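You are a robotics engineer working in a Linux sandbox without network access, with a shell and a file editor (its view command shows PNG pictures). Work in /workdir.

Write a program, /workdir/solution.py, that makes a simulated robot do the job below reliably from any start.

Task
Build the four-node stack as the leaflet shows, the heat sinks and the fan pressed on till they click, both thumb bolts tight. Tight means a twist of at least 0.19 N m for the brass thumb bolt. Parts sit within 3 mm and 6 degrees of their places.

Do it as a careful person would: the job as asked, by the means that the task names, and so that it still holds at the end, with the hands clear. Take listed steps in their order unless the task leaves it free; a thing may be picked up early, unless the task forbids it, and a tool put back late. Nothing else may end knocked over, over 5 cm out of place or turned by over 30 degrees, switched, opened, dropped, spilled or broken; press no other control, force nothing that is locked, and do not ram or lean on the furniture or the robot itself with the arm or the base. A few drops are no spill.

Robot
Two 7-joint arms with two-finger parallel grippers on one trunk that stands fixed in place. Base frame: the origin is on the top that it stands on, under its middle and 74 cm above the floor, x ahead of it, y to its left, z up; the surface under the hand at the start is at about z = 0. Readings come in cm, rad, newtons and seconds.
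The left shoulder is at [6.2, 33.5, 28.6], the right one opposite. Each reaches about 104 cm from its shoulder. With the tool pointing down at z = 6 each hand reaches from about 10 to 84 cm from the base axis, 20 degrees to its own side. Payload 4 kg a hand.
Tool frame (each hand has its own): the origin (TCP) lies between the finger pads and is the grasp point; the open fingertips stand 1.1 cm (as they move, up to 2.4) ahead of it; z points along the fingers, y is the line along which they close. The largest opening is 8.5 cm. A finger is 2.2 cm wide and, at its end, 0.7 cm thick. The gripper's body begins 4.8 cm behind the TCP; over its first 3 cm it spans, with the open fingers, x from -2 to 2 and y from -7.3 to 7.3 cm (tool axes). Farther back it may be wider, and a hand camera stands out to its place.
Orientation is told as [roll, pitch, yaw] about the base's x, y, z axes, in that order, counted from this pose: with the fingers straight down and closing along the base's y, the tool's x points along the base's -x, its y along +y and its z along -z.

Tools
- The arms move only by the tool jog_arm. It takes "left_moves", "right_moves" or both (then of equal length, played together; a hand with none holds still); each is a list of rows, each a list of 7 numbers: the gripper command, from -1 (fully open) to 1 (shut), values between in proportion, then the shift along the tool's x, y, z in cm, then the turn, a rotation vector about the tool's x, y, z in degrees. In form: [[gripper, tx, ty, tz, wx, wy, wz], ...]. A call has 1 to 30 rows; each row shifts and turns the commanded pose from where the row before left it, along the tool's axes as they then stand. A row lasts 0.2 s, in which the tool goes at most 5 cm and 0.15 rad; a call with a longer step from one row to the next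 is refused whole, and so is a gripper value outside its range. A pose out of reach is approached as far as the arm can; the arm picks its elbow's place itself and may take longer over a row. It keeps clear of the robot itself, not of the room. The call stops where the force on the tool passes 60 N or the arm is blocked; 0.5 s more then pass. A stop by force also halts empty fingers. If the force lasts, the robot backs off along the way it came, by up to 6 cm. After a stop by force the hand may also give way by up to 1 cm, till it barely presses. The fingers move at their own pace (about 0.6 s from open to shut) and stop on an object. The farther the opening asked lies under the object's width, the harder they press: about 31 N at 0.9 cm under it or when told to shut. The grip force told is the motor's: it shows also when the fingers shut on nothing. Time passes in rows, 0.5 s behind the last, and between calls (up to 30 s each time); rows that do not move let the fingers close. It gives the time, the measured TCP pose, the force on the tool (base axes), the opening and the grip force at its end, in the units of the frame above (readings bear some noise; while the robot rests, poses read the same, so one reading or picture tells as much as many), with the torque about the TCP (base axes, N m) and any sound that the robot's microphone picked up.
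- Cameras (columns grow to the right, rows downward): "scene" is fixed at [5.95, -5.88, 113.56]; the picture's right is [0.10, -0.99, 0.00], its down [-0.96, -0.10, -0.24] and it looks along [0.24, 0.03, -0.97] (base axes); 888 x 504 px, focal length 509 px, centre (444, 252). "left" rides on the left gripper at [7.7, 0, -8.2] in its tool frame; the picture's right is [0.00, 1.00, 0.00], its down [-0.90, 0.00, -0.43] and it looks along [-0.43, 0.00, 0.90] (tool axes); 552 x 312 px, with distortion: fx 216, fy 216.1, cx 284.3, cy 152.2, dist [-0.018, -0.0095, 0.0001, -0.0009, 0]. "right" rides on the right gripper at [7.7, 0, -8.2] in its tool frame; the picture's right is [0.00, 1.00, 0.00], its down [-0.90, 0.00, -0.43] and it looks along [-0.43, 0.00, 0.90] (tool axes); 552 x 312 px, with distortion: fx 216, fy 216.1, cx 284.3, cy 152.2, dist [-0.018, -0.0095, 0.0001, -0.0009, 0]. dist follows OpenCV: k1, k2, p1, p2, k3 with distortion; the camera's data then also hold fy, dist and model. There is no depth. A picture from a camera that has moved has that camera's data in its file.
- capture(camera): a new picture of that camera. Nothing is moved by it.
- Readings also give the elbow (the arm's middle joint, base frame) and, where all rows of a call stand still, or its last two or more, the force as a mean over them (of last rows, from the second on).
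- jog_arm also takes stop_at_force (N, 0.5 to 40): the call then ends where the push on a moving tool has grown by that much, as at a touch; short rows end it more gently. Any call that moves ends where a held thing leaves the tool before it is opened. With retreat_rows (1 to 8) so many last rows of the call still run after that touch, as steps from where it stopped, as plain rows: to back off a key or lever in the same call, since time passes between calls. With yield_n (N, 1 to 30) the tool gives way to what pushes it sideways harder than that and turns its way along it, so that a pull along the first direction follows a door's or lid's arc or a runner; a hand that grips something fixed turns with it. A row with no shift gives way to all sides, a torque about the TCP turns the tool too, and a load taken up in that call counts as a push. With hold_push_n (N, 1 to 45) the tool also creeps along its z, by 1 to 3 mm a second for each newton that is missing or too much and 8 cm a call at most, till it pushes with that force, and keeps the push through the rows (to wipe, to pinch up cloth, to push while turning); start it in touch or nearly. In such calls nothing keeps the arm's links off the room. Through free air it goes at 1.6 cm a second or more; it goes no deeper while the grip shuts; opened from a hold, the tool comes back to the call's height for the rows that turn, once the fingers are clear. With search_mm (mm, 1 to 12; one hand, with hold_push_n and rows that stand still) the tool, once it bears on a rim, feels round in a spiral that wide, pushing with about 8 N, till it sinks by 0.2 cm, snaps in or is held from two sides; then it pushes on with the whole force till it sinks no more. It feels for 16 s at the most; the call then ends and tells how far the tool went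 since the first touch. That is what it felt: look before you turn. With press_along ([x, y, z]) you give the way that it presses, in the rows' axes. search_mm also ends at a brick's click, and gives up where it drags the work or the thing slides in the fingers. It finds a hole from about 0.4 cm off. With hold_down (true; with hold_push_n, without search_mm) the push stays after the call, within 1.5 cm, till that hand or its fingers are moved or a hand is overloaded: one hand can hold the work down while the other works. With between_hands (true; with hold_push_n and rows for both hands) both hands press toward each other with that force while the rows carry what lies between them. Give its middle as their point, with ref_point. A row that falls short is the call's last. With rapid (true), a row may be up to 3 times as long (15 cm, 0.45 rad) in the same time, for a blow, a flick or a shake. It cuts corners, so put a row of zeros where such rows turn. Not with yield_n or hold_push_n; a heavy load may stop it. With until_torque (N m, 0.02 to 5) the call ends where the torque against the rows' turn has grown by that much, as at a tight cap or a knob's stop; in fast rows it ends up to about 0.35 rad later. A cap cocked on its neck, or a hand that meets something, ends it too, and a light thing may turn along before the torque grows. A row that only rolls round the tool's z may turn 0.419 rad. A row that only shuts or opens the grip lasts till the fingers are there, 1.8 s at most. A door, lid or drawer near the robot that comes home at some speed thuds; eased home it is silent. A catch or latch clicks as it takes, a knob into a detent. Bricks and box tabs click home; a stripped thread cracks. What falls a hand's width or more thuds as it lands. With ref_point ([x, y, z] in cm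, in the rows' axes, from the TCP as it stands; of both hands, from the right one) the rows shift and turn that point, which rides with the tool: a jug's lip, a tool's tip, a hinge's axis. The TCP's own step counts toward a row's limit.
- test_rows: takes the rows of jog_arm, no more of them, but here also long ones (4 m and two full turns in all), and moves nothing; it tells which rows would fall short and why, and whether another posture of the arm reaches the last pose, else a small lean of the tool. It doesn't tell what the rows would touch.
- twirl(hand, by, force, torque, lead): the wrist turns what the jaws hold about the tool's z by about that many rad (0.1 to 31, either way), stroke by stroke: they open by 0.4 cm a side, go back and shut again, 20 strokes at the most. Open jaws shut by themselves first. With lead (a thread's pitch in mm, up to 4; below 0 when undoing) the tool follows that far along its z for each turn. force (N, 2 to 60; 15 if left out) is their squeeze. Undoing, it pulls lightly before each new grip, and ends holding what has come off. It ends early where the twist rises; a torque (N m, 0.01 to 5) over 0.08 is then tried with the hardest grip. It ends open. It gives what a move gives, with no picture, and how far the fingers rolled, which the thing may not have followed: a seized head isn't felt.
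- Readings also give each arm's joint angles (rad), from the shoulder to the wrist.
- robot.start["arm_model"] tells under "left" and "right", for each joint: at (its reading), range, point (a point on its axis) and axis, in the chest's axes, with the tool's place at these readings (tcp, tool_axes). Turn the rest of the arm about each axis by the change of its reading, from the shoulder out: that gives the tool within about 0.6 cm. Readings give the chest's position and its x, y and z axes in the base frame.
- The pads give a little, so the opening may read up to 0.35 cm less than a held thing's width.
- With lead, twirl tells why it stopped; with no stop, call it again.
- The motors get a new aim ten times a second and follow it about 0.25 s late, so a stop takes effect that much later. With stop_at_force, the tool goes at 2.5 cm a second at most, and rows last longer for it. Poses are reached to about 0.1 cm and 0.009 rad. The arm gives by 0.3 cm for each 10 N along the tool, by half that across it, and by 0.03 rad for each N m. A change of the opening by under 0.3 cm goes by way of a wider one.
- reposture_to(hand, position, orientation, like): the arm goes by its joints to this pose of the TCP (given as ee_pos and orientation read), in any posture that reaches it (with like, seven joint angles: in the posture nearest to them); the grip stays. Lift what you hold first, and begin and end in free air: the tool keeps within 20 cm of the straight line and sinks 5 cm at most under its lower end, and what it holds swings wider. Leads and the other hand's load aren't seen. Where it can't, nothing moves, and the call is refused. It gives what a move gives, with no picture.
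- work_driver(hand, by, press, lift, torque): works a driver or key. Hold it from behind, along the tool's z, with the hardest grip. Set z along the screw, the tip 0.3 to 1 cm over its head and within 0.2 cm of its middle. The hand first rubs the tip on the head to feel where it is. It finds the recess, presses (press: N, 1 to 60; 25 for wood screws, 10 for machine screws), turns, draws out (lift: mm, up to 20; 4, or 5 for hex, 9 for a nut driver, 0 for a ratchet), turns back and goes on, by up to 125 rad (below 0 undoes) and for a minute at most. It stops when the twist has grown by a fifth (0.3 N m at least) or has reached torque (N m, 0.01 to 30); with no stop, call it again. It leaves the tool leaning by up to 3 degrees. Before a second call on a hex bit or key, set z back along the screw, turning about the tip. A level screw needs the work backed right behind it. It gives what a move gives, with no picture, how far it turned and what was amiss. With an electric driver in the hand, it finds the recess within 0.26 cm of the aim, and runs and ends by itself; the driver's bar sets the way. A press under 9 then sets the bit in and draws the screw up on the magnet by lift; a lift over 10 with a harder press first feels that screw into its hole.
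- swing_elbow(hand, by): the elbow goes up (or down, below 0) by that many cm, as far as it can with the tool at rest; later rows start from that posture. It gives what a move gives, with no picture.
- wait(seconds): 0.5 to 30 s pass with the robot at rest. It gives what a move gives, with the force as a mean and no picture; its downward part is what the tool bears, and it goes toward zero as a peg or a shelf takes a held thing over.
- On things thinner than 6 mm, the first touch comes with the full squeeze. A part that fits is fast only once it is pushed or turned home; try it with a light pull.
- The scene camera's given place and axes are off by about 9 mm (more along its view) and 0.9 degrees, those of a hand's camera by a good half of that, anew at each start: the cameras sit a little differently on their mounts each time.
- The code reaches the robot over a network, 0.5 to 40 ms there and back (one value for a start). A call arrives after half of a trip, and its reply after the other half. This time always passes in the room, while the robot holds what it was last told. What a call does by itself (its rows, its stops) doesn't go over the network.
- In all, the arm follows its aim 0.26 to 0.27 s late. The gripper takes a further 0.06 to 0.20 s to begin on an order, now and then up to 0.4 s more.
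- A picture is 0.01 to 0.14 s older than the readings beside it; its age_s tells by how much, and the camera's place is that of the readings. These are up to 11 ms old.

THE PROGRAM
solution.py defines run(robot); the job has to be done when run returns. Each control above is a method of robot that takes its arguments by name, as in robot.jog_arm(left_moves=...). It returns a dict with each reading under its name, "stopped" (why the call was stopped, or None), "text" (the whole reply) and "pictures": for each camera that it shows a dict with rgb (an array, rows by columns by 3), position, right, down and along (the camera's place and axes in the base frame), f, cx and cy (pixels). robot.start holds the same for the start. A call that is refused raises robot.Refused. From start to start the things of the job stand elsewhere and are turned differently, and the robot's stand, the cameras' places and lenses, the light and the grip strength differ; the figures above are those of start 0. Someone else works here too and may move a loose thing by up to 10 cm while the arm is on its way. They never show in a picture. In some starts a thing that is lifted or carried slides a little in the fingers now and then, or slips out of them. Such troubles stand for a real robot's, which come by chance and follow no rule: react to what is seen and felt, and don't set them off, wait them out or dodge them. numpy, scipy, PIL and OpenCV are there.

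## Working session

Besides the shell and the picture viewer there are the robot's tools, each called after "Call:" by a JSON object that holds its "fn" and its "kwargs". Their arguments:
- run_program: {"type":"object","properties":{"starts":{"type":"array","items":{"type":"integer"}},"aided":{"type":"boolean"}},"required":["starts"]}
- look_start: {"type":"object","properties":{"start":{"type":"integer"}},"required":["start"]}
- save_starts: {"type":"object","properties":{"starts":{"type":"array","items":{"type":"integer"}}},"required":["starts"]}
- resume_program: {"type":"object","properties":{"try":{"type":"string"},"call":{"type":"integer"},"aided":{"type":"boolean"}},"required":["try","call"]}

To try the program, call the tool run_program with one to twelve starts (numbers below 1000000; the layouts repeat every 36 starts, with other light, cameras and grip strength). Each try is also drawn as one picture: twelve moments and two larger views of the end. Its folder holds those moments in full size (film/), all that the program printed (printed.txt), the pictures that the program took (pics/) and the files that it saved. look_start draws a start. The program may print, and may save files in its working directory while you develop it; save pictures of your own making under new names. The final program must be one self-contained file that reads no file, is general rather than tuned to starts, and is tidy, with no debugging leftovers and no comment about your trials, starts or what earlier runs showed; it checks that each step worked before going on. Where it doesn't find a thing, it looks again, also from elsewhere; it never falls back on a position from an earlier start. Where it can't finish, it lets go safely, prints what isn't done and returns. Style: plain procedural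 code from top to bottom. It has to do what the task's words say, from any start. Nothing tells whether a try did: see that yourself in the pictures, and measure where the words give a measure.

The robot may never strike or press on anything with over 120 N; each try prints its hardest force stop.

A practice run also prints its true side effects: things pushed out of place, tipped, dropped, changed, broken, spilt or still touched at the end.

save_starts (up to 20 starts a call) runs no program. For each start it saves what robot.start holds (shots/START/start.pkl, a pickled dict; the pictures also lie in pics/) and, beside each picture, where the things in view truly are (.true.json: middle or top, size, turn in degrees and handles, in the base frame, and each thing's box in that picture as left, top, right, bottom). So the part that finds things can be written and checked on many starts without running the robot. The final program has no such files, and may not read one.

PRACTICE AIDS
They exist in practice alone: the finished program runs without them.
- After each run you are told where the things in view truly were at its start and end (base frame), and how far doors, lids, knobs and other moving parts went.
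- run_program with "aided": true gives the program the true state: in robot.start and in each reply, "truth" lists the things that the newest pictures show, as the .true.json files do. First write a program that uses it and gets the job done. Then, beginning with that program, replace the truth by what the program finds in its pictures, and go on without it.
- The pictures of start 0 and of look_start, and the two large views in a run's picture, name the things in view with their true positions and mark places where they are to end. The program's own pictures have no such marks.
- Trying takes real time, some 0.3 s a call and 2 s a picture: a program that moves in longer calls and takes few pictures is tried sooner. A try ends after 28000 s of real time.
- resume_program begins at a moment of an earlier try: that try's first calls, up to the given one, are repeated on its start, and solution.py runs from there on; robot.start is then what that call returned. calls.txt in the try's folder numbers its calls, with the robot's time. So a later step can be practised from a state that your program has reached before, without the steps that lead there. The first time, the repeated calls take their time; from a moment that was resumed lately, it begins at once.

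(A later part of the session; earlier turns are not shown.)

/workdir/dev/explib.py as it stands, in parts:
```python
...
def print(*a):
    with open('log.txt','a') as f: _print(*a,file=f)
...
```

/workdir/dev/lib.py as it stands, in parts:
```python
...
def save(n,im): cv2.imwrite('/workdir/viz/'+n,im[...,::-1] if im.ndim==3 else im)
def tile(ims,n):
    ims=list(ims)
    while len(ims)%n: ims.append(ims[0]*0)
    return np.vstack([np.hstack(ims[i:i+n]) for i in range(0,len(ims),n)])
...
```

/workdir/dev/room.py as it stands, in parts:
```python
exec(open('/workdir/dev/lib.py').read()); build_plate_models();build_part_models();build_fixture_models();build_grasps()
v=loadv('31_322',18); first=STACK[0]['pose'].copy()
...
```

```bash
cd /workdir && python - <<'E'
exec(open('/workdir/dev/lib.py').read())
d='/workdir/runs/036_start389'
L=[l.split() for l in open(d+'/calls.txt') if l[0].isdigit()]
caps=[int(l[0]) for l in L if l[3]=='capture']
F=sorted(glob.glob(d+'/pics/*.json'),key=lambda f:int(os.path.basename(f).split('_')[0]))[3:]
print(len(caps),len(F))
m={int(os.path.basename(f).split('_')[0]):c for f,c in zip(F,caps)}; inv={c:n for n,c in m.items()}
t=0;out=[]
for l in L:
    if m[492]<int(l[0])<=m[688]: out.append(f"\n[{l[0]}/pic{inv[int(l[0])]}]" if l[3]=='capture' else (l[3][0] if l[3][0]!='j' else '')+f"{float(l[1])-t:.1f}")
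    t=float(l[1])
print(' '.join(out).replace('\n','|'))
ims=[]
for f in F:
    n=int(os.path.basename(f).split('_')[0])
    if n in (499,516,535,542,549,558,563,573,585,595,599,609,621,632,637,644,654,676):
        im=cv2.imread(f[:-4]+'png')[...,::-1].copy(); im=cv2.resize(im,None,fx=.85,fy=.85); cv2.putText(im,os.path.basename(f)[:5],(5,20),0,.7,(255,255,0),2); ims.append(im)
save('a.png',tile(ims,3))
E
```

```text
349 349
1.1 r3.4 r2.8 r2.5 w1.0 |[450/pic499] 2.8 0.9 2.7 r1.4 r1.4 r3.1 1.3 2.6 r3.0 w1.0 |[461/pic510] r3.4 w1.0 |[464/pic513] r7.1 w1.0 |[467/pic516] r4.4 r8.9 w1.0 |[471/pic521] r3.7 w1.0 |[474/pic524] r7.3 w1.0 |[477/pic527] r10.7 w1.0 |[480/pic530] r4.5 r4.7 r2.0 w1.0 |[485/pic535] 20.8 r5.1 r5.2 r2.3 w1.0 |[491/pic542] 2.6 2.0 0.9 2.5 r1.8 w1.0 |[498/pic549] r5.1 w1.0 |[501/pic552] r4.5 w1.0 |[504/pic555] r6.5 w1.0 |[507/pic558] r7.2 r1.3 w1.0 |[511/pic563] 21.8 r3.6 r2.7 r2.6 r3.8 r2.4 r2.2 r1.1 w1.0 |[521/pic573] 2.6 1.9 0.9 2.6 r1.1 r2.5 r1.9 r3.5 r4.2 w1.0 |[532/pic585] r5.7 w1.0 |[535/pic588] r4.2 w1.0 |[538/pic591] r7.6 r0.9 w1.0 |[542/pic595] r6.3 r3.6 w1.0 |[546/pic599] 17.8 r4.1 r4.7 r3.4 r1.7 r1.6 r1.9 w1.0 |[555/pic609] 2.6 1.7 0.9 2.6 r1.1 r2.4 r1.8 r3.3 r5.1 r1.0 w1.0 |[567/pic621] r4.6 r1.2 w1.0 |[571/pic625] r1.5 r3.2 w1.0 |[575/pic629] r7.9 w1.0 |[578/pic632] r8.1 r1.7 w1.0 |[582/pic637] 15.0 r5.5 r2.8 r2.8 r1.3 w1.0 |[589/pic644] 2.8 1.5 0.9 2.5 r2.6 r3.1 r3.3 r3.1 w1.0 |[599/pic654] r5.7 w1.0 |[602/pic657] r4.9 r2.0 w1.0 |[606/pic662] r5.8 w1.0 |[609/pic665] r3.8 w1.0 |[612/pic668] r6.9 w1.0 |[615/pic671] r8.7 r2.5 r2.7 w1.0 |[620/pic676] r2.7 r2.6 r2.3 w1.0 |[625/pic681] 18.1 r3.3 r6.0 r5.9 w1.0 |[631/pic688]
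```

View /workdir/viz/a.png

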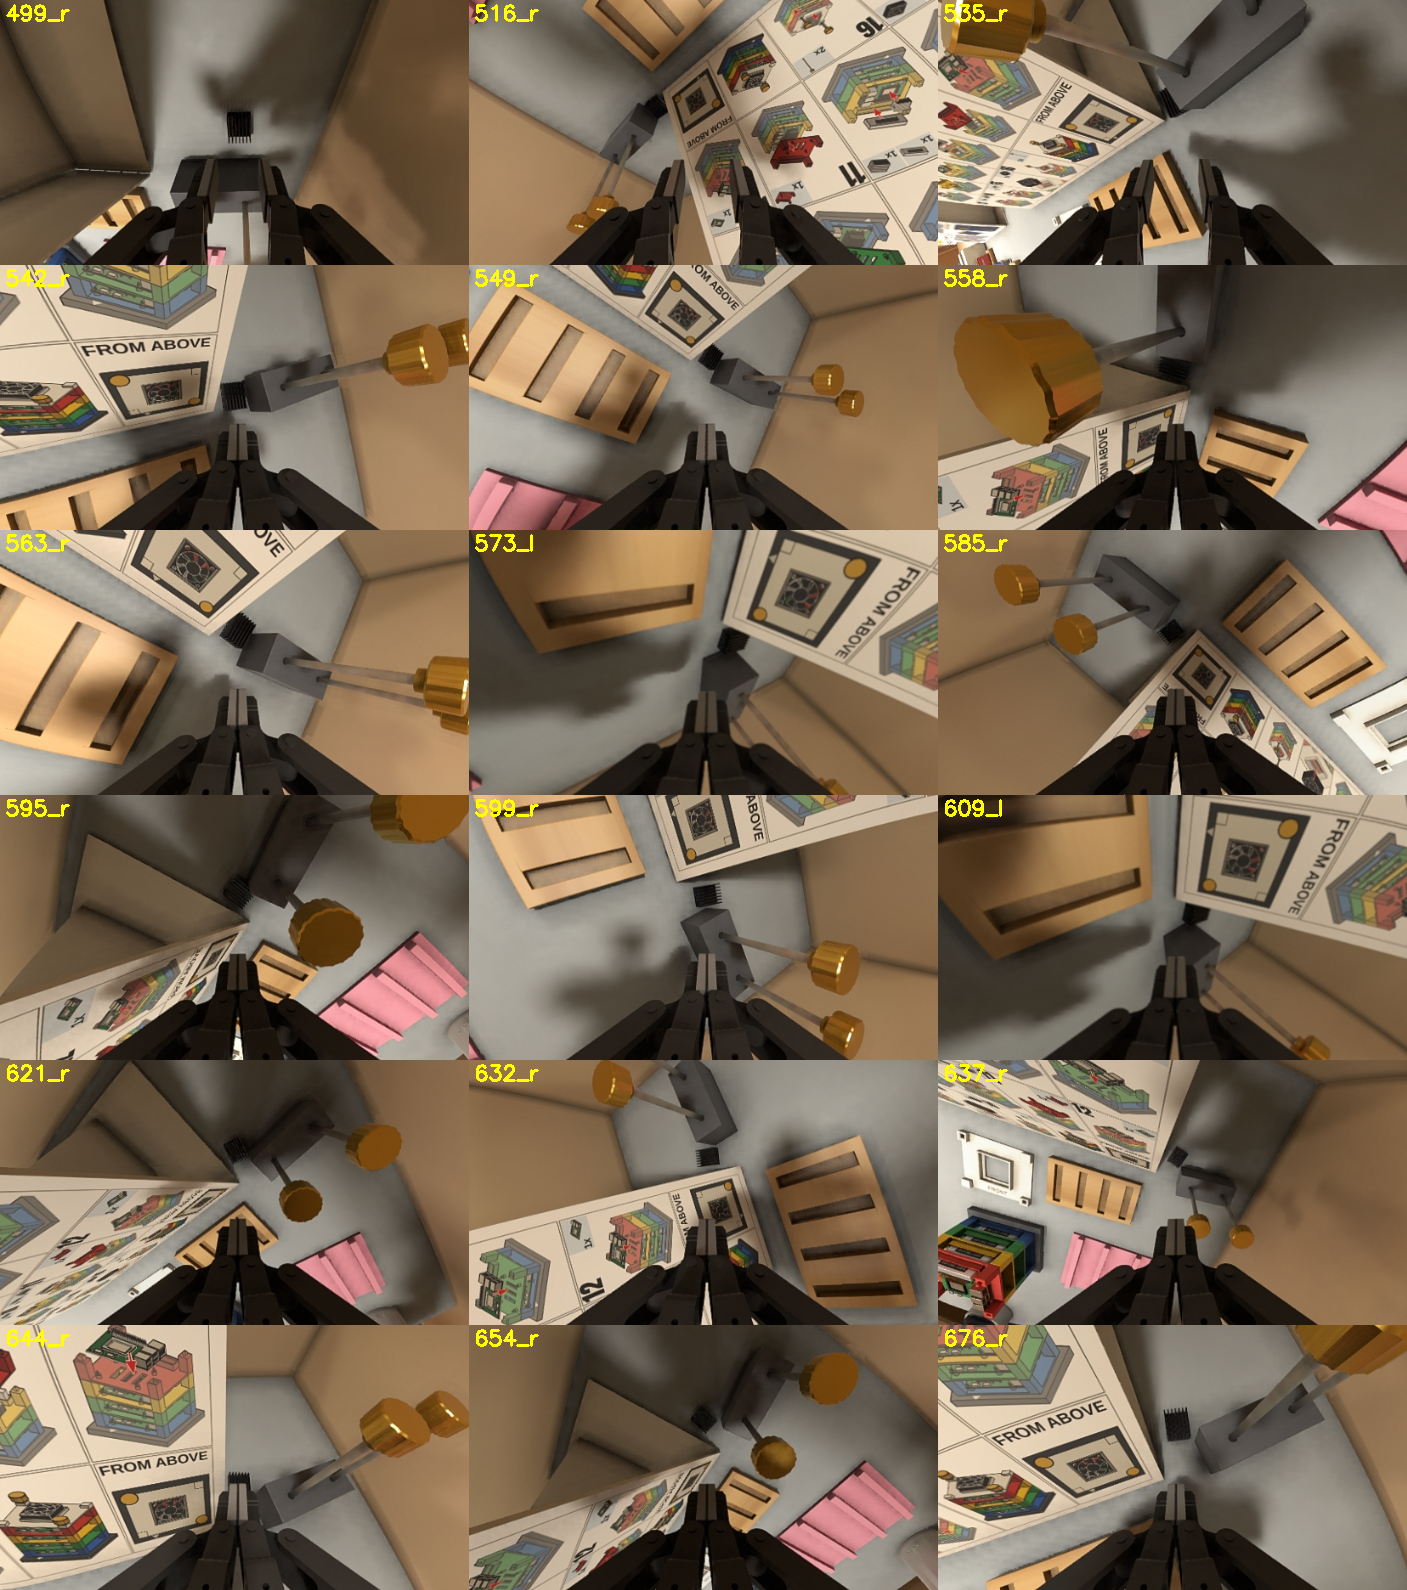

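```bash
cd /workdir && ls && wc -l src/*.py solution.py && cmp solution.py dev/solution_final_b.py && cat dev/final.sh
```

```text
dev
pics
runs
shots
solution.py
src
start0
viz
    23 src/00_head.py
   146 src/10_geometry.py
   178 src/20_models.py
    73 src/25_things.py
   323 src/30_arm.py
   158 src/40_camera.py
    45 src/45_calibrate.py
   277 src/50_find.py
   404 src/55_search.py
   382 src/60_plan.py
   275 src/70_handle.py
   134 src/80_job.py
  2391 solution.py
  4809 total
cd /workdir; cat src/*.py | grep -v '#DEV$' > solution.py; python -c "compile(open('/workdir/solution.py').read(),'s','exec')"; awk 'length>120' solution.py; grep -n "LOG\|DESC\|DEV" solution.py; wc -l solution.py; date
```

```bash
cd /workdir && cat src/60_plan.py
```

```text
# ---------------------------------------------------------------- choosing grasps

PICK_GAP, RELEASE_GAP = 0.8, 0.45   # how much wider than a part the fingers open
USUAL_RISE = 5.0                    # from this height the hand comes straight down
NO_WAY = 30                         # the cost of what can't be done
MOST_SKEW = {"heat sink": (45, 10, 0.8), "drive": (30, 35, 0), "bolt": (0, 0, 0)}   # yaw, roll (degrees) and slide
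LEANS = (0, -10, 10, -20, 20, -32, 32, -45, 45, -56, 56)


def grasps_on(kind, frame, width, length, top, floors, cost, slides=(0,), leans=LEANS):
    """Grasps on two faces that lie `width` apart along a frame's y, with the fingers down to one of the `floors`."""
    pad = np.array([[x, 0, finger_reach(width) - z] for x in spaced(-1.1, 1.1, 0.2) for z in spaced(0, 2.4, 0.06)])
    parts = np.vstack([finger_solids(width + 0.1, width + PICK_GAP), hand_solids(width + PICK_GAP)])
    grasps = []
    for (rank, floor), slide, lean, flip in product(enumerate(floors), slides, leans, (0, 180)):
        dip = 1.1 * np.sin(np.radians(lean))
        tool = shift(slide - dip, 0, floor + abs(dip)) @ turn(1, lean) @ pose_of([0, 0, finger_reach(width)], TOOL_DOWN)
        touching, pose = apply(tool, pad), frame @ tool @ turn(2, flip)
        share = np.mean((abs(touching[:, 0]) < length / 2) & (touching[:, 2] < top))
        if share > 0.06 and clearance(placed(parts, pose), MODELS[kind]["solids"])[0] > 0:
            grasps.append({"pose": pose, "width": width, "cost": cost + 0.6 * rank + 0.3 * abs(slide) + 0.1 / share})
    return grasps


def tumbling_grasps(kind, axes):
    """Slanting grasps over each edge of a block, whose fingers stay clear of the bench on both faces opposite."""
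    centre, half = MODELS[kind]["hull"][0, :3], MODELS[kind]["hull"][0, 12:15]
    grasps = []
    for frame in Rotation.create_group("O").as_matrix().round():
        long, wide, high = abs(frame).T @ half
        for lean in (33, 45, 57) if frame[axes, 1].any() else ():
            way = turn(1, lean)[:3, 2]
            tip = np.minimum(0.8 * way, np.array([long, 9, high]) - 0.17 - 1.1 * way[::-1])
            pose = pose_of(centre, frame) @ shift(*tip) @ turn(1, lean) @ shift(0, 0, -finger_reach(2 * wide))
            grasps.append({"pose": pose, "width": 2 * wide, "cost": 1.5})
    return grasps


def build_grasps():
    straight, crosswise, from_below = np.eye(4), turn(2, 90), turn(0, 180)
    deck = grasps_on(DECKS[0], shift(0, 3.9, 0), 1.8, 7.8, 1.2, [0.45], 0, (0, -2, 2))
    for (x, y), side, way in product(BOLT_HOLES, (-1, 1), (straight, crosswise)):
        post = shift(side * x, y, 0) @ way
        deck += grasps_on(DECKS[0], post, 1.5, 1.5, DECK_HEIGHT, [0.6, 1.35], 3)
        deck += grasps_on(DECKS[0], post @ from_below, 1.5, 1.5, -0.3, [-3.25, -3.0], 3, (-1.4, -1, 1, 1.4),
                          (-62, -56, 56, 62))
    grasps = {kind: deck for kind in DECKS}
    grasps["board"] = (grasps_on("board", shift(3.0, 0.05, 0), 5.2, 1.5, 1.5, [0.35], 0, (0, -0.4, 0.4))
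                       + grasps_on("board", shift(0.3, 0, 0), 5.6, 7, 0.16, [-0.08], 1.5, (0, -1.2), [0])
                       + grasps_on("board", shift(3.4, 0, 0) @ crosswise, 1.9, 5, 1.6, [0.35, 0.8], 0.8, (0, -1, 1))
                       + grasps_on("board", shift(2.6, 0, 0) @ from_below, 5.6, 3, 0, [-0.9], 1.5))
    grasps["drive"] = (grasps_on("drive", straight, 1.1, 7, 2.2, [1.1, 1.45], 0, (0, -2, 2))
                       + grasps_on("drive", crosswise, 7, 1.1, 2.2, [0.2, 1.1], 1.5, (0, -1.15, 1.15)))
    grasps["heat sink"] = (grasps_on("heat sink", crosswise, 2.8, 2.2, 1.3, [0.45, 0.15], 0)
                           + grasps_on("heat sink", straight, 2.2, 2.8, 1.3, [0.45, 0.15], 0.4))
    grasps["roof"] = sum((grasps_on("roof", way, 5.68, 5.68, 1.1, [0.43], 0) for way in (straight, crosswise)), [])
    for y in (-3.65, 3.65):
        grasps["roof"] += grasps_on("roof", shift(0, y, 0) @ from_below, 3.1, 4, 0, [-0.8], 1.5, (0, -0.5, 0.5))
    grasps["fan"] = (grasps_on("fan", straight, 5, 5, 2, [1.0], 0, (0, -1.2, 1.2))
                     + grasps_on("fan", from_below, 5, 5, 0, [-1.0], 1.5))
    grasps["bolt"] = grasps_on("bolt", straight, KNOB_WIDTH, 2.2, KNOB_TOP, [KNOB_BOTTOM - 0.3], 0, (0, -0.45, 0.45),
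                               (*LEANS, -70, 70, -86, 86))
    for kind, some in grasps.items():
        MODELS[kind]["grasps"] = [dict(grasp, pose=twin @ grasp["pose"])
                                  for twin in twins(kind, straight) for grasp in some]
    for kind, axes in (("drive", [0]), ("heat sink", [0, 1, 2]), ("fan", [0, 1])):
        MODELS[kind]["grasps"] += tumbling_grasps(kind, axes)
    for side in (-90, 90):
        on_its_side = shift(0, 0, 1.1) @ turn(0, side)
        MODELS["drive"]["grasps"] += grasps_on("drive", on_its_side, 2.2, 7, 0.55, [-0.4], 1, (0, -2, 2))


def lifted(tools, height, slant=0.0):
    """Tool poses raised as steeply as the fingers can slide off what lies between them, or aslant the way they lean."""
    raised = np.array(tools)
    closing, way = raised[..., :3, 1], [0, 0, 1] - slant * unit(raised[..., :3, 2] * [1, 1, 0])
    raised[..., :3, 3] += height * unit(np.cross(closing, np.cross(way, closing)))
    return raised


def points_down(tools):
    return (tools[..., 2, 2] < -0.3) & (abs(tools[..., 2, 1]) < 0.65)


def tool_margins(hand, tools, spans, rise, others, slant=0.0):
    """The free space beside the fingers and around the hand on the way down to each tool pose.

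    `spans` holds for each the narrowest and the widest opening.
    """
    knobs = [solids_of([np.tile(middle("bolt", one["pose"]), 2)], radius=1.25)
             for one in others if one["kind"] == "bolt"]
    room = np.vstack([thing_solids(others, "solids"), *knobs, wall_solids(), robot_solids(hand, False)])
    spans, near, far = np.broadcast_to(spans, (len(tools), 2)), np.zeros(len(tools)), np.zeros(len(tools))
    for span in np.unique(spans, axis=0):
        mine = (spans == span).all(axis=1)
        down, low, halfway, up = [lifted(tools[mine], height, slant) for height in (0, 2, rise / 2, rise)]
        fingers, body = finger_solids(*span), hand_solids(span[1])
        near[mine] = np.min([clearance(placed(fingers, poses), room, 0.4) for poses in (down, low)], axis=0)
        near[mine] -= clearance(placed(fingers, down), bench_solids(-0.15)) < 0
        far[mine] = np.min([clearance(placed(body, poses), np.vstack([room, bench_solids()]), 2.0)
                            for poses in (down, halfway, up)], axis=0)
    return near, far


def grasp_costs(hand, tools, spans, rise, others, slant=0.0):
    """What it costs to come down to each tool pose (infinite if blocked or out of reach), and the postures above."""
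    costs, starts = np.full(len(tools), np.inf), np.zeros((len(tools), 7))
    usable = np.flatnonzero(points_down(tools))
    joints, found = postures(hand, *[lifted(tools[usable], height, slant) for height in (rise, rise / 2, -0.4)])
    usable, joints = usable[found], joints[:, found]
    near, far = tool_margins(hand, tools[usable], np.broadcast_to(spans, (len(tools), 2))[usable], rise, others, slant)
    lean = np.degrees(np.arccos(np.minimum(-tools[usable, 2, 2], 1)))
    slack = (ARMS[hand]["limits"] - abs(joints)).min(axis=(0, 2))
    cost = 12 * (0.4 - near) ** 2 + 0.8 * (2.0 - far) + (lean / 42) ** 2
    cost += 3 * np.maximum(0.3 - slack, 0) + abs(joints[0, :, 2])
    costs[usable], starts[usable] = np.where((near > 0.03) & (far > 0.3), cost, np.inf), joints[0]
    return costs, starts


def rise_of(kind, pose):
    """How high above this pose a part is clear of what it sits in."""
    if kind != "bolt" or pose[2, 2] < 0.9:
        return USUAL_RISE
    return ROD_LENGTH + 1.7 if np.linalg.norm(pose[:2, 3] - STACK[0]["pose"][:2, 3]) < 7.4 else 6.0


def miss_costs(tools):
    """Tool poses like those that have failed before are tried later."""
    return sum(0.8 * alike(tools, missed, 3, 180) + 2 * alike(tools, missed, 1, 12) for missed in MISSES)


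def cheapest(plans):
    return min(plans, key=lambda plan: plan["cost"], default={"cost": NO_WAY})


def overhangs(thing):
    """The solids of the leaflets and of the stack's plates that stand over a thing."""
    kind, pose = thing["kind"], thing["pose"]
    higher = of_kind("leaflet") + [one for one in STACK if one["pose"][2, 3] > middle(kind, pose)[2]]
    solids = thing_solids(higher, "solids")
    column = np.vstack(placed(MODELS[kind]["hull"], [shift(0, 0, height) @ pose for height in range(1, 25)]))
    return solids[clearance(solids[:, None], column) < 1]


def snags(thing, tools, slant, solids):
    """For each tool pose, whether the thing would catch on the solids as it is lifted."""
    poses, room = np.tile(thing["pose"], (len(tools), 1, 1)), []
    for height in np.linspace(0, USUAL_RISE, 8):
        poses[:, :3, 3] = thing["pose"][:3, 3] + (lifted(tools, height, slant) - tools)[:, :3, 3]
        room.append(clearance(placed(MODELS[thing["kind"]]["solids"], poses), solids, 0.2))
    return np.min(room, axis=0) < room[0] - 0.12


def plan_picks(thing, askew=0):
    """The ways to grasp a thing and lift it, the cheapest first.

    In `askew` more random tries the hand comes turned and tilted, and the squeeze brings the thing in line.
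    """
    kind, others = thing["kind"], standing(thing)
    above = [shift(0, 0, height) @ thing["pose"] for height in (0.7, 1.5, 2.5)]
    loose = [one for one in others if "grasps" in MODELS[one["kind"]] and not one["seated"]]
    grasps = [grasp for grasp in MODELS[kind]["grasps"] if points_down(thing["pose"] @ grasp["pose"])]
    if not grasps or clearance(placed(MODELS[kind]["solids"], above), thing_solids(loose, "solids")).min() < -0.15:
        return []
    skews = RANDOM.uniform(-1, 1, (askew, 3)) * (RANDOM.random((askew, 3)) < [0.8, 0.5, 0.5])
    skews = np.r_[np.zeros((len(grasps), 3)), skews * MOST_SKEW.get(kind, (30, 10, 0))]
    yaws, rolls, slides = *np.radians(skews[:, :2]).T, skews[:, 2]
    grasps += [grasps[i] for i in RANDOM.integers(len(grasps), size=askew)]
    poses, widths, own = [np.array([grasp[key] for grasp in grasps]) for key in ("pose", "width", "cost")]
    openings, picks = widths + PICK_GAP + np.ceil(12 * abs(np.sin(yaws)) + 5 * abs(rolls)) / 5, thing["pose"] @ poses
    level = unit(np.cross(picks[:, :3, 1], [0, 0, 1]))
    tips = picks[:, :3, 3] + 2 * picks[:, :3, 2] + np.outer(abs(rolls), [0, 0, 0.3]) + slides[:, None] * level
    picks[:, :3, :3] = turns(2, yaws) @ Rotation.from_rotvec(rolls[:, None] * level).as_matrix() @ picks[:, :3, :3]
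    picks[:, :3, 3] = tips - 2 * picks[:, :3, 2]
    plans, overhead = [], overhangs(thing)
    slants = [3] if kind in DECKS and thing["pose"][2, 2] < -0.5 else [0, 1, 3] if len(overhead) else [0]
    for hand, slant in product(HANDS, slants):
        costs, starts = grasp_costs(hand, picks, np.c_[widths, openings], rise_of(kind, thing["pose"]), others, slant)
        costs += own + miss_costs(picks) + slant / 2
        costs += 3 * abs(yaws) + 6 * abs(rolls) + (2 + 6 * abs(yaws)) * abs(slides)
        usable = np.flatnonzero(np.isfinite(costs) & (openings < 8.5))
        plans += [{"thing": thing, "hand": hand, "grasp": grasps[i], "tool": picks[i], "opening": openings[i],
                   "slant": slant, "posture": starts[i], "cost": costs[i]}
                  for i in usable[~snags(thing, picks[usable], slant, overhead)]]
    return sorted(plans, key=lambda plan: plan["cost"])


def plan_move(picks, goals, job):
    """Extends ways to pick a thing up into the best ways to carry it to one of the goal poses."""
    plans = []
    for hand in HANDS:
        mine = {id(pick["grasp"]): pick for pick in picks[::-1] if pick["hand"] == hand}
        mine = sorted(mine.values(), key=lambda pick: pick["cost"])
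        if not mine or not len(goals):
            continue
        thing = mine[0]["thing"]
        tools = goals @ np.array([pick["grasp"]["pose"] for pick in mine])[:, None]
        pairs = np.argwhere(points_down(tools))[:1200]
        widths = np.array([pick["grasp"]["width"] for pick in mine])
        costs, starts = [np.array([pick[key] for pick in mine]) for key in ("cost", "posture")]
        release, ends = grasp_costs(hand, tools[tuple(pairs.T)], widths[pairs[:, :1]] + [0, RELEASE_GAP],
                                    rise_of(thing["kind"], goals[0]), standing(thing))
        costs = costs[pairs[:, 0]] + release + 0.1 * abs(ends - starts[pairs[:, 0]]).max(axis=1)
        for i in np.argsort(costs)[:min(np.isfinite(costs).sum(), 5)]:
            plans.append(dict(mine[pairs[i, 0]], job=job, goal=goals[pairs[i, 1]], arrival=ends[i], cost=costs[i]))
    return plans


def attitudes(kind):
    """The ways to put a part down: upright, then on a side or so tilted that it sinks upright, then upside down."""
    if kind == "bolt":
        return [twins(kind, np.eye(4)), twins(kind, turn(0, 86))]
    tilts = (-90, 90) if kind in BLOCKS else (-62, -35, 35, 62)
    return [[np.eye(4)], [turn(axis, tilt) for axis in range(2 - (kind == "drive")) for tilt in tilts], [turn(0, 180)]]


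def free_places(thing, ways):
    """Poses on bare spots of the bench, or for an upright bolt in its holder, where a thing can be put down."""
    kind, side = thing["kind"], STATE["side wall"]
    if kind == "bolt" and ways[0][2, 2] > 0.9:
        holes = [holder["pose"] @ shift(x, 0, HOLDER_FLOOR) for holder in of_kind("holder") for x in (-2.5, 2.5)]
        taken = [one["pose"] for one in of_kind(kind) if one is not thing]
        holes = [hole for hole in holes if not alike(taken, hole, 1, 180).any()]
        return np.reshape([hole @ way for hole in holes for way in ways], (-1, 4, 4))
    room = np.vstack([thing_solids(standing(thing)), wall_solids(), robot_solids("left", False)])
    rests = [laid(kind, way) for way in ways]
    spots = RANDOM.uniform([10, side + 8, 0], [STATE["back wall"] - 24, side + 82, 360], (3000, 3))
    poses = np.array([shift(x, y, 0) @ turn(2, yaw) @ rests[i % len(rests)] for i, (x, y, yaw) in enumerate(spots)])
    space = clearance(placed(MODELS[kind]["hull"], poses), room, 3.0)
    cramped = sum(np.maximum(apart - np.linalg.norm(poses[:, :2, 3] - centre[:2], axis=1), 0)
                  for centre, apart in ((ARMS["right"]["points"][0], 28), (STACK[0]["pose"][:, 3], 22)))
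    best = np.argsort(0.075 * cramped - space + 9 * (space < 0.5), kind="stable")[:100]
    return poses[best[space[best] > 0.5]]


def supposing(thing, pose, judge):
    """What `judge` says of a thing if it lay in another pose."""
    here, thing["pose"] = thing["pose"], pose
    verdict = judge(thing)
    thing["pose"] = here
    return verdict


def move_cost(thing, goals):
    return cheapest(plan_move(plan_picks(thing), goals, "detour"))["cost"] if len(goals) else 0


def plan_detour(thing, onward=()):
    """Ways to put a thing down on a free spot, upright if that can be done, from which it can be carried onward."""
    picks, plans = plan_picks(thing, 4000), []
    for stage, ways in enumerate(attitudes(thing["kind"]) if picks else []):
        goals = free_places(thing, ways)
        goals = goals if len(onward) else goals[~alike(goals, thing["pose"], 6, 180)]
        for plan in plan_move(picks, goals, "detour"):
            plan["cost"] += 2 + 4 * stage + supposing(thing, plan["goal"], lambda one: move_cost(one, onward))
            plans.append(plan)
        if cheapest(plans)["cost"] < 14 + 6 * stage:
            break
        onward = goals if len(goals) else onward
    return plans


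def pick_cost(thing):
    return cheapest(plan_picks(thing, 600))["cost"]


def pushing_tools(spot, heading, choices):
    """Poses of the shut fingers behind a spot; each choice holds two leans, a twist, and how far back and aside."""
    along, across, twist = np.radians(choices[:, :3]).T
    rotations = turns(2, np.radians(heading)) @ turns(1, along) @ turns(0, across) @ turns(2, twist) @ TOOL_DOWN
    tools = np.tile(np.eye(4), (len(choices), 1, 1))
    tools[:, :3, :3], tools[:, :3, 3] = rotations, spot - choices[:, 3:] @ turn(2, heading)[:3, :2].T
    tools[:, 2, 3] += abs(rotations[:, 2]) @ [1.1, 0.8, 0]
    return tools @ shift(0, 0, -finger_reach(0))


def best_pushing_tools(hand, thing, spot, heading, length):
    """Narrows random pushing poses down to those with the most room, and gives them with their strokes."""
    low, high = np.array([[-55, -45, -180, 1.0, -0.8], [55, 45, 180, 2.6, 0.8]])
    choices, way = RANDOM.uniform(low, high, (240, 5)), turn(2, heading)[:3, 0]
    for scatter in 0.1 * 0.7 ** np.arange(7):
        tools, strokes = pushing_tools(spot, heading, choices), np.outer(length + choices[:, 3] - 0.9, way)
        ends = np.array([shift(*stroke) for stroke in strokes]) @ tools
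        stages = ((tools, standing()), ((tools + ends) / 2, standing(thing)), (ends, standing(thing)))
        near, far = np.min([tool_margins(hand, poses, (0, 0), USUAL_RISE, others) for poses, others in stages], axis=0)
        merit = np.minimum(4 * near, far) - 2 * ~postures(hand, tools, ends)[1]
        skew = 0.4 * abs(np.sin(np.radians(2 * choices[:, 2]))) + np.hypot(*choices[:, :2].T) / 150 + choices[:, 4] ** 2
        order = np.argsort(skew - merit - (merit > 0.3))[:10]
        if merit.max() < 0.3 - 20 * scatter or merit[order].min() > 1.5:
            break
        choices = np.clip(RANDOM.normal(np.repeat(choices[order], 10, axis=0), scatter * (high - low)), low, high)
    order = order[merit[order] > 0.25]
    return tools[order], strokes[order]


def plan_push(thing, lengths, onward):
    """Ways to shove a thing over the bench with shut fingers; `onward` tells what it costs to go on from there."""
    kind, here = thing["kind"], thing["pose"]
    hull = placed(MODELS[kind]["hull"], here)[0, -1:]
    room = np.vstack([thing_solids(standing(thing), "solids"), wall_solids(), robot_solids("left", False)])
    plans = []
    for heading in range(0, 360, 10):
        way = turn(2, heading)[:3, 0]
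        spot = hull[0, :3] + ray_depths(hull[0, :3], way[None], hull)[0, 0] * way - [0, 0, extents(hull)[0, 2] - 0.15]
        squareness = abs(way @ axes_of(hull[0])).max()
        own = 4 + squareness * np.sqrt(1.0001 - squareness ** 2) * np.linalg.norm(hull[0, 12:15])
        own += 6 * max(-way @ thing.get("shoved", way), 0)
        runs = np.arange(0, max(lengths) + 0.1, 0.5)
        path = [shift(*way * stretch + [0, 0, 0.1]) @ here for stretch in runs]
        space = clearance(placed(MODELS[kind]["hull"], path), room, 0.5)
        free, some = [length for length in lengths if space[runs <= length].min() > space[0] - 0.05], []
        for hand in HANDS:
            for length in free:
                tools, strokes = best_pushing_tools(hand, thing, spot, heading, length)
                costs, starts = grasp_costs(hand, tools, (0, 0), USUAL_RISE, standing())
                if not np.isfinite(costs).any():
                    break
                some += [{"job": "push", "thing": thing, "hand": hand, "tool": tool, "opening": 0, "posture": start,
                          "stroke": stroke, "length": length, "cost": cost}
                         for tool, stroke, start, cost in zip(tools, strokes, starts, costs + own + miss_costs(tools))]
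        later = {length: supposing(thing, shift(*way * length) @ here, onward) + 0.15 * length
                 for length in free if some}
        for plan in some:
            plan["cost"] += min(cost + 5 * (length > plan["length"])
                                for length, cost in later.items() if length >= plan["length"])
            plan["goal"] = shift(*way * plan["length"]) @ here  #DEV
        plans += [plan for plan in some if np.isfinite(plan["cost"])]
    return plans


def plan_strokes(hole, others):
    """Clockwise strokes with which a hand can turn the bolt in a hole, straight from above."""
    grasp = pose_of([0, 0, KNOB_BOTTOM + 0.1 + finger_reach(KNOB_WIDTH)], TOOL_DOWN)
    tools = np.array([shift(*hole[:3, 3]) @ turn(2, -yaw) @ grasp for yaw in range(0, 510, 10)])
    plans = []
    for hand in HANDS:
        costs, joints = grasp_costs(hand, tools, (KNOB_WIDTH, KNOB_WIDTH + 1.0), 4.0, others)
        for first in range(36):
            for last in range(first + 1, first + 16):
                if np.isinf(costs[[first, last]]).any() or abs(joints[last] - joints[last - 1]).max() > 0.25:
                    break
                plans.append({"hand": hand, "tool": tools[first], "posture": joints[first],
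                              "angle": 10 * (last - first), "cost": costs[first:last + 1].max() + 30 / (last - first)})
    return [plan for plan in plans if plan["angle"] >= 40]


def stroke_cost(base):
    """What it will cost to tighten both bolts of a stack built on this base, with a little room to spare."""
    height = BASE_HEIGHT + len(DECKS) * DECK_HEIGHT + 1.0 - ROD_LENGTH
    holes = [base["pose"] @ shift(1.03 * x, 1.03 * y, height) for x, y in BOLT_HOLES]
    return sum(cheapest(plan_strokes(hole, of_kind("leaflet")))["cost"] for hole in holes)


def plan_parts(things, kind):
    """Ways to bring parts of a kind toward their seat (directly, by a free spot or by a push) and others aside."""
    seats = [seat_pose(kind)[None] if thing["kind"] == kind else () for thing in things]
    plans = [plan for thing, seat in zip(things, seats) for plan in plan_move(plan_picks(thing), seat, "seat")]
    if cheapest(plans)["cost"] > 4.5:
        plans += [plan for thing, seat in zip(things, seats) for plan in plan_detour(thing, seat)]
    if cheapest(plans)["cost"] > 11:
        hemmed_in = [one for one in things if rise_of(one["kind"], one["pose"]) == USUAL_RISE and pick_cost(one) > 9]
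        plans += [plan for thing in hemmed_in for plan in plan_push(thing, (1.5, 3, 5, 8, 12), pick_cost)]
    return plans


def next_plans(kind):
    """Ways to get on: with what lies astray on the stack, else with a part of a kind, else with what is in its way."""
    loose = [thing for thing in THINGS if thing["kind"] in ORDER and not thing["seated"]]
    column = solids_of(block(0, 0, 12.6, 11, BASE_HEIGHT, 30), STACK[0]["pose"])
    strays = [one for one in loose if overlaps(one["kind"], one["pose"], column, 0) and one.get("misses", 0) < 4]
    wanted = [thing for thing in loose if thing["kind"] == kind]
    plans = plan_parts(strays, kind)
    if cheapest(plans)["cost"] >= NO_WAY:
        plans += plan_parts(wanted, kind)
    if cheapest(plans)["cost"] >= NO_WAY:
        covers = [thing for thing in loose if thing["kind"] == "board" and thing["pose"][2, 3] > 0.3 and not wanted]
        neighbours = [thing for thing in loose if thing["kind"] != kind
                      and any(distance(thing["pose"], one["pose"]) < 10 for one in wanted)]
        plans += [plan for thing in covers + neighbours for plan in plan_detour(thing)]
    return plans
```

```bash
cd /workdir && cat src/70_handle.py
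```

```text
# ---------------------------------------------------------------- picking and placing

SEAT_DEPTHS = {"drive": 0.9, "heat sink": 0.24, "fan": 0.8}
CLICKING = ("heat sink", "fan")


def screens_for(*things):
    return thing_solids([one for one in THINGS if not any(one is thing for thing in things)], "solids")


def let_go(hand):
    """Opens the fingers a little, or a little more where there is room, and draws them up and away."""
    arm = ARMS[hand]
    arm["load"]["pose"] = tool_pose(hand) @ arm["load"]["in hand"]
    arm["load"]["tumbled"] |= load_lost(hand)
    narrow = max(arm["load"]["width"], reading(hand, "opening")) + RELEASE_GAP
    wide = min(narrow + 0.6, 8.5)
    roomy = clearance(placed(finger_solids(wide, wide), tool_pose(hand)), screens_for())[0] > 0.1
    set_opening(hand, wide if roomy else narrow)
    arm["load"] = None
    move_line(hand, lifted(arm["aim"], USUAL_RISE), 1.0, stop_at_force=15)


def approach(plan):
    """Brings the fingers down beside a thing, after a last look that it is still there; tells if they got there."""
    thing, hand, kind = plan["thing"], plan["hand"], plan["thing"]["kind"]
    set_opening(hand, plan["opening"])
    if not travel(hand, plan["posture"]):
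        return False
    above = ARMS[hand]["aim"]
    pose, score = fit(kind, thing["pose"], [take_view(hand)], screens_for(thing), RESTING / 3, rounds=(6, 1))
    if kind == "bolt" and pose[2, 2] > 0.9:
        pose = shift(*(pose - thing["pose"])[:3, 3]) @ thing["pose"]
    LOG("last look", kind, round(score, 2), step_between(thing["pose"], pose) * [10, 10, 10, 57, 57, 57])  #DEV
    if score < 0.08 or not same_pose(kind, pose, thing["pose"], 0.3, 6):
        if not alike(MISSES, plan["tool"], 4, 180).any():
            return False
        pose = thing["pose"]
    tool, thing["pose"] = pose @ inverse(thing["pose"]) @ plan["tool"], pose
    move_line(hand, tool, 0.5, stop_at_force=6)
    if distance(tool_pose(hand), tool) < 0.35:
        return True
    move_line(hand, above, 1.0)
    return False


def push(plan):
    """Shoves a thing along the bench; tells whether the fingers went all the way."""
    thing, hand = plan["thing"], plan["hand"]
    if not approach(plan):
        return False
    thing["shoved"] = unit(plan["stroke"])
    done = move_line(hand, shift(*plan["stroke"]) @ ARMS[hand]["aim"], 0.4,
                     stop_at_force=25 if thing["kind"] == "base" else 6)
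    move_line(hand, shift(*-0.6 * thing["shoved"]) @ ARMS[hand]["aim"], 0.5)
    move_line(hand, lifted(ARMS[hand]["aim"], USUAL_RISE), 1.0, stop_at_force=15)
    return done


def pick_up(plan):
    """Grasps a thing and lifts it; tells whether the hand then holds it."""
    thing, hand, width = plan["thing"], plan["hand"], plan["grasp"]["width"]
    arm, rise = ARMS[hand], rise_of(thing["kind"], thing["pose"])
    if not approach(plan):
        return False
    tool, tip = arm["aim"], shift(0, 0, 2)
    above = lifted(tool, rise, plan["slant"])
    offset = step_between(tool_pose(hand) @ tip, thing["pose"] @ plan["grasp"]["pose"] @ tip) * [1, 0, 1, 0, 1, 0]
    thing["in hand"] = tip @ nudge(offset) @ inverse(plan["grasp"]["pose"] @ tip)
    thing["width"], arm["load"] = width, thing
    least = width - 0.4 if plan["job"] == "seat" else 0.7
    if least < set_opening(hand, 0) < plan["opening"] - 0.5:
        move_line(hand, above, 0.5, stop_at_force=15)
        if load_lost(hand) or distance(tool_pose(hand), tool) > rise - 1:
            return not load_lost(hand)
        move_line(hand, tool, 0.5, stop_at_force=6)
    set_opening(hand, plan["opening"])
    arm["load"] = None
    move_line(hand, above, 1.0)
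    return False


def check_load(hand, view):
    """Measures how the load sits in the fingers, where it may have slid down and turned."""
    load = ARMS[hand]["load"]
    kind, pads = load["kind"], view["tool"] @ shift(0, 0, 1.8)
    tight, wide = np.array([0.06, 0.04, 0.03, 0.005, 0.01, 0.01]), np.array([0.2, 0.04, 0.15, 0.01, 0.08, 0.01])
    if kind in ("heat sink", "drive", "bolt"):
        wide = tight * [1, 1, 4, 1, 1, 1]
    pose, score = fit(kind, load["pose"], [view], thing_solids([]), tight, pads, (6, 1))
    lower = [fit(kind, shift(0, 0, -drop) @ load["pose"], [view], thing_solids([]), wide, pads, (30, 10, 1))
             for drop in (0.1, 0.35, 0.6, 0.85)]
    slid, slid_score = max(lower, key=lambda entry: entry[1])
    LOG("in hand", round(score, 2), step_between(pads, pose @ inverse(load["pose"]) @ pads) * [10, 10, 10, 57, 57, 57], round(slid_score, 2), step_between(pads, slid @ inverse(load["pose"]) @ pads) * [10, 10, 10, 57, 57, 57], "SLID" * int(slid_score > 1.25 * score))  #DEV
    load["pose"] = slid if slid_score > 1.25 * score else pose
    load["in hand"] = inverse(view["tool"]) @ load["pose"]


def check_plate(view):
    """The pose of the stack's top plate in a picture; None if its place is in plain sight and it is not there."""
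    plate, screens = top_plate(), screens_for(top_plate())
    pose, score = fit(plate["kind"], plate["pose"], [view], screens, RESTING / 3, rounds=(10, 1))
    LOG("support", plate["kind"], round(score, 2), round(exposure(plate["kind"], plate["pose"], view, screens), 2), step_between(plate["pose"], pose) * [10, 10, 10, 57, 57, 57])  #DEV
    if score < 0.1:
        return None if exposure(plate["kind"], plate["pose"], view, screens) > 0.3 else plate["pose"]
    if plate is STACK[0] or not same_pose(plate["kind"], pose, plate["pose"], 0.25, 2):
        shift_thing(plate, pose)
    return pose


def measured_seat(kind, plate_pose, view):
    """Where the next part goes. Plates are set halfway toward the stack's axis, to keep the bolt holes in line."""
    support, offset = seat_of(kind)
    pose = plate_pose @ inverse(top_plate()["pose"]) @ support["pose"]
    if kind in (*DECKS, "roof"):
        pose = support["pose"] @ nudge(step_between(support["pose"], pose) / 2)
    if kind == "heat sink":
        pose = fit("board", pose, [view], screens_for(support), RESTING / 4, rounds=(6, 1))[0]
    return pose @ offset


def set_down(hand, tool, start, force):
    """Lowers the load from `start` cm above a tool pose until it bears; tells how much too high it stays."""
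    if move_line(hand, lifted(tool, start), 1.0, stop_at_force=6):
        move_line(hand, lifted(tool, -0.5), 0.15, stop_at_force=force)
    LOG("down", (tool_pose(hand) - tool)[:3, 3] * 10)  #DEV
    return tool_pose(hand)[2, 3] - tool[2, 3]


def spiral(tool, number, stretch):
    """One of the level shifts of a tool that cover a growing oval, long in the way that a load can slide."""
    x, y = 0.06 * np.sqrt(number) * np.array([stretch * np.cos(2.4 * number), np.sin(2.4 * number)])
    return shift(*x * np.cross(tool[:3, 1], [0, 0, 1]) + y * tool[:3, 1] * [1, 1, 0]) @ tool


def insert(hand, goal):
    """Feels the load into its seat, trying all around the measured place; tells whether it went in."""
    load = ARMS[hand]["load"]
    tool, depth = goal @ inverse(load["in hand"]), SEAT_DEPTHS.get(load["kind"], 0.6)
    heights, STATE["clicked"] = [depth], False
    for number in range(11):
        heights.append(set_down(hand, spiral(tool, number, 1.3), max(heights) + 0.4, 4))
        sunk = heights[-1] < max(0.3 * depth, max(heights[1:]) - 0.85 * depth)
        if load["kind"] in CLICKING:
            if sunk and not STATE["clicked"]:
                move_line(hand, lifted(ARMS[hand]["aim"], -1), 0.1, stop_at_force=14)
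            sunk = STATE["clicked"]
        if load_lost(hand) or heights[-1] > depth + 1:
            break
        if sunk:
            return not move_line(hand, lifted(ARMS[hand]["aim"], -0.6), 0.1, stop_at_force=4)
        move_line(hand, lifted(ARMS[hand]["aim"], max(heights) + 0.3 - heights[-1]), 1.0)
    return False


def insert_bolt(hand, goal):
    """Feeds a bolt down its hole, feeling around wherever its tip meets a rim; tells whether it went to the bottom."""
    tool, height, number = goal @ inverse(ARMS[hand]["load"]["in hand"]), rise_of("bolt", goal) - 1.6, 0
    while number < 30 and not load_lost(hand):
        reached = set_down(hand, spiral(tool, number, 2.0), height + 0.4, 2.5)
        if reached < 0.3:
            return not load_lost(hand)
        if reached < height - 2.2:
            tool, height, number = spiral(tool, number, 2.0), reached, 0
        number += 1
        move_line(hand, lifted(ARMS[hand]["aim"], max(height - reached, 0) + 0.3), 1.0)
    return False


def sits_well(hand, thing, goal):
    """Whether the part that the hand has just let go of is seen in its seat, if need be from more sides."""
    views = [take_view(hand)]
    for more, spread in ((0, RESTING / 3), (2, LOOSE / 3)):
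        views += look_around(middle(thing["kind"], goal), more)
        pose, score = fit(thing["kind"], goal, views, screens_for(thing), spread, rounds=(10, 1))
        LOG("after", thing["kind"], round(score, 2), step_between(goal, pose) * [10, 10, 10, 57, 57, 57])  #DEV
        if score > (0.1 if more else 0.17) and same_pose(thing["kind"], pose, goal, 0.25, 4):
            return True
    return False


def seat_load(plan):
    """Carries the load to the stack, sets it in its seat and lets go; tells whether it sits there."""
    thing, hand, kind = plan["thing"], plan["hand"], plan["thing"]["kind"]
    for _ in range(2):
        if load_lost(hand) or not travel(hand, plan["arrival"]):
            return False
        view = take_view(hand)
        plate_pose = None if load_lost(hand) else check_plate(view)
        if plate_pose is None:
            return False
        check_load(hand, view)
        goal = measured_seat(kind, plate_pose, view)
        if insert_bolt(hand, goal) if kind == "bolt" else insert(hand, goal):
            let_go(hand)
            return kind in CLICKING or sits_well(hand, thing, goal)
        move_line(hand, lifted(ARMS[hand]["aim"], view["tool"][2, 3] - tool_pose(hand)[2, 3]), 0.5, stop_at_force=15)
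    return False


def set_aside(hand, goals=()):
    """Puts the load down at one of the goals or else on any free spot; failing that, on what is right below it."""
    load = ARMS[hand]["load"]
    for places in [goals] + [free_places(load, ways) for ways in attitudes(load["kind"])]:
        if load_lost(hand) or not len(places):
            continue
        tools, rise = places @ inverse(load["in hand"]), rise_of(load["kind"], places[0])
        costs, joints = grasp_costs(hand, tools, (load["width"], load["width"] + RELEASE_GAP), rise, standing())
        best = np.argmin(costs + 0.3 * abs(joints - reading(hand, "joint angles")).max(axis=1))
        if np.isfinite(costs[best]) and travel(hand, joints[best]):
            if rise > USUAL_RISE:
                insert_bolt(hand, places[best])
            else:
                set_down(hand, tools[best], 1.5, 3)
            break
    else:
        if not load_lost(hand):
            move_line(hand, shift(0, 0, 2.5 - tool_pose(hand)[2, 3]) @ ARMS[hand]["aim"], 0.5, stop_at_force=3)
    let_go(hand)


def carry_out(plan):
    """Pushes, moves or seats a thing as planned, and leaves the hand empty; tells whether that worked."""
    hand = plan["hand"]
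    if plan["job"] == "push":
        return push(plan)
    worked = pick_up(plan) and (plan["job"] == "detour" or seat_load(plan))
    if ARMS[hand]["load"]:
        seat_missed = not worked and not load_lost(hand)
        set_aside(hand, [plan["goal"]] * (plan["job"] == "detour"))
        if seat_missed:
            find_stack()
    return worked


def attempt(plan):
    """Carries out a plan and, unless the thing is then seated, finds out where it has got to."""
    thing, kind, place = plan["thing"], plan["thing"]["kind"], plan["thing"]["pose"]
    thing["sure"] = carry_out(plan)
    if not thing["sure"]:
        LOG("MISS")  #DEV
        MISSES.append(plan["tool"])
        thing["misses"] = thing.get("misses", 0) + 1
    if thing["sure"] and plan["job"] == "seat":
        thing.update(seated=True, pose=seat_pose(kind))
    elif not find_again(thing):
        search_bench(kind)
    if kind == "board" and place[2, 3] > 0.3 and distance(place, thing["pose"]) > 5:
        look_under(place)


def install(kind):
    """Puts the next part of a kind on the stack; tells whether it is there."""
    surveys, STATE["clicked"] = 0, False
    for number in range(1, 25):
        plan = cheapest(next_plans(kind))
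        if "thing" in plan: LOG("PLAN", kind, plan["job"] if plan["thing"]["sure"] else "look", plan["thing"]["kind"] * (plan["thing"]["kind"] != kind), plan["hand"], round(plan["cost"], 1), DESC(plan["thing"]["pose"]), "to " + DESC(plan["goal"]) if plan["job"] != "seat" else "", "SLANT" * bool(plan.get("slant")), "tool", DESC(inverse(plan["thing"]["pose"]) @ plan["tool"]), round(plan["opening"], 1), plan.get("stroke", ""))  #DEV
        if (plan["cost"] >= NO_WAY and surveys < 3) or number % 10 == 0:
            surveys += 1
            LOG("NOTE survey for", kind, plan["cost"])  #DEV
            search_bench(kind)
        elif "thing" not in plan:
            break
        elif plan["thing"]["sure"]:
            attempt(plan)
        else:
            find_again(plan["thing"])
        for thing in of_kind(kind):
            if same_pose(kind, thing["pose"], seat_pose(kind), 0.25, 4) and (STATE["clicked"] or kind not in CLICKING):
                thing.update(seated=True, pose=seat_pose(kind))
                STACK.append(thing)
                return True
    return False
```

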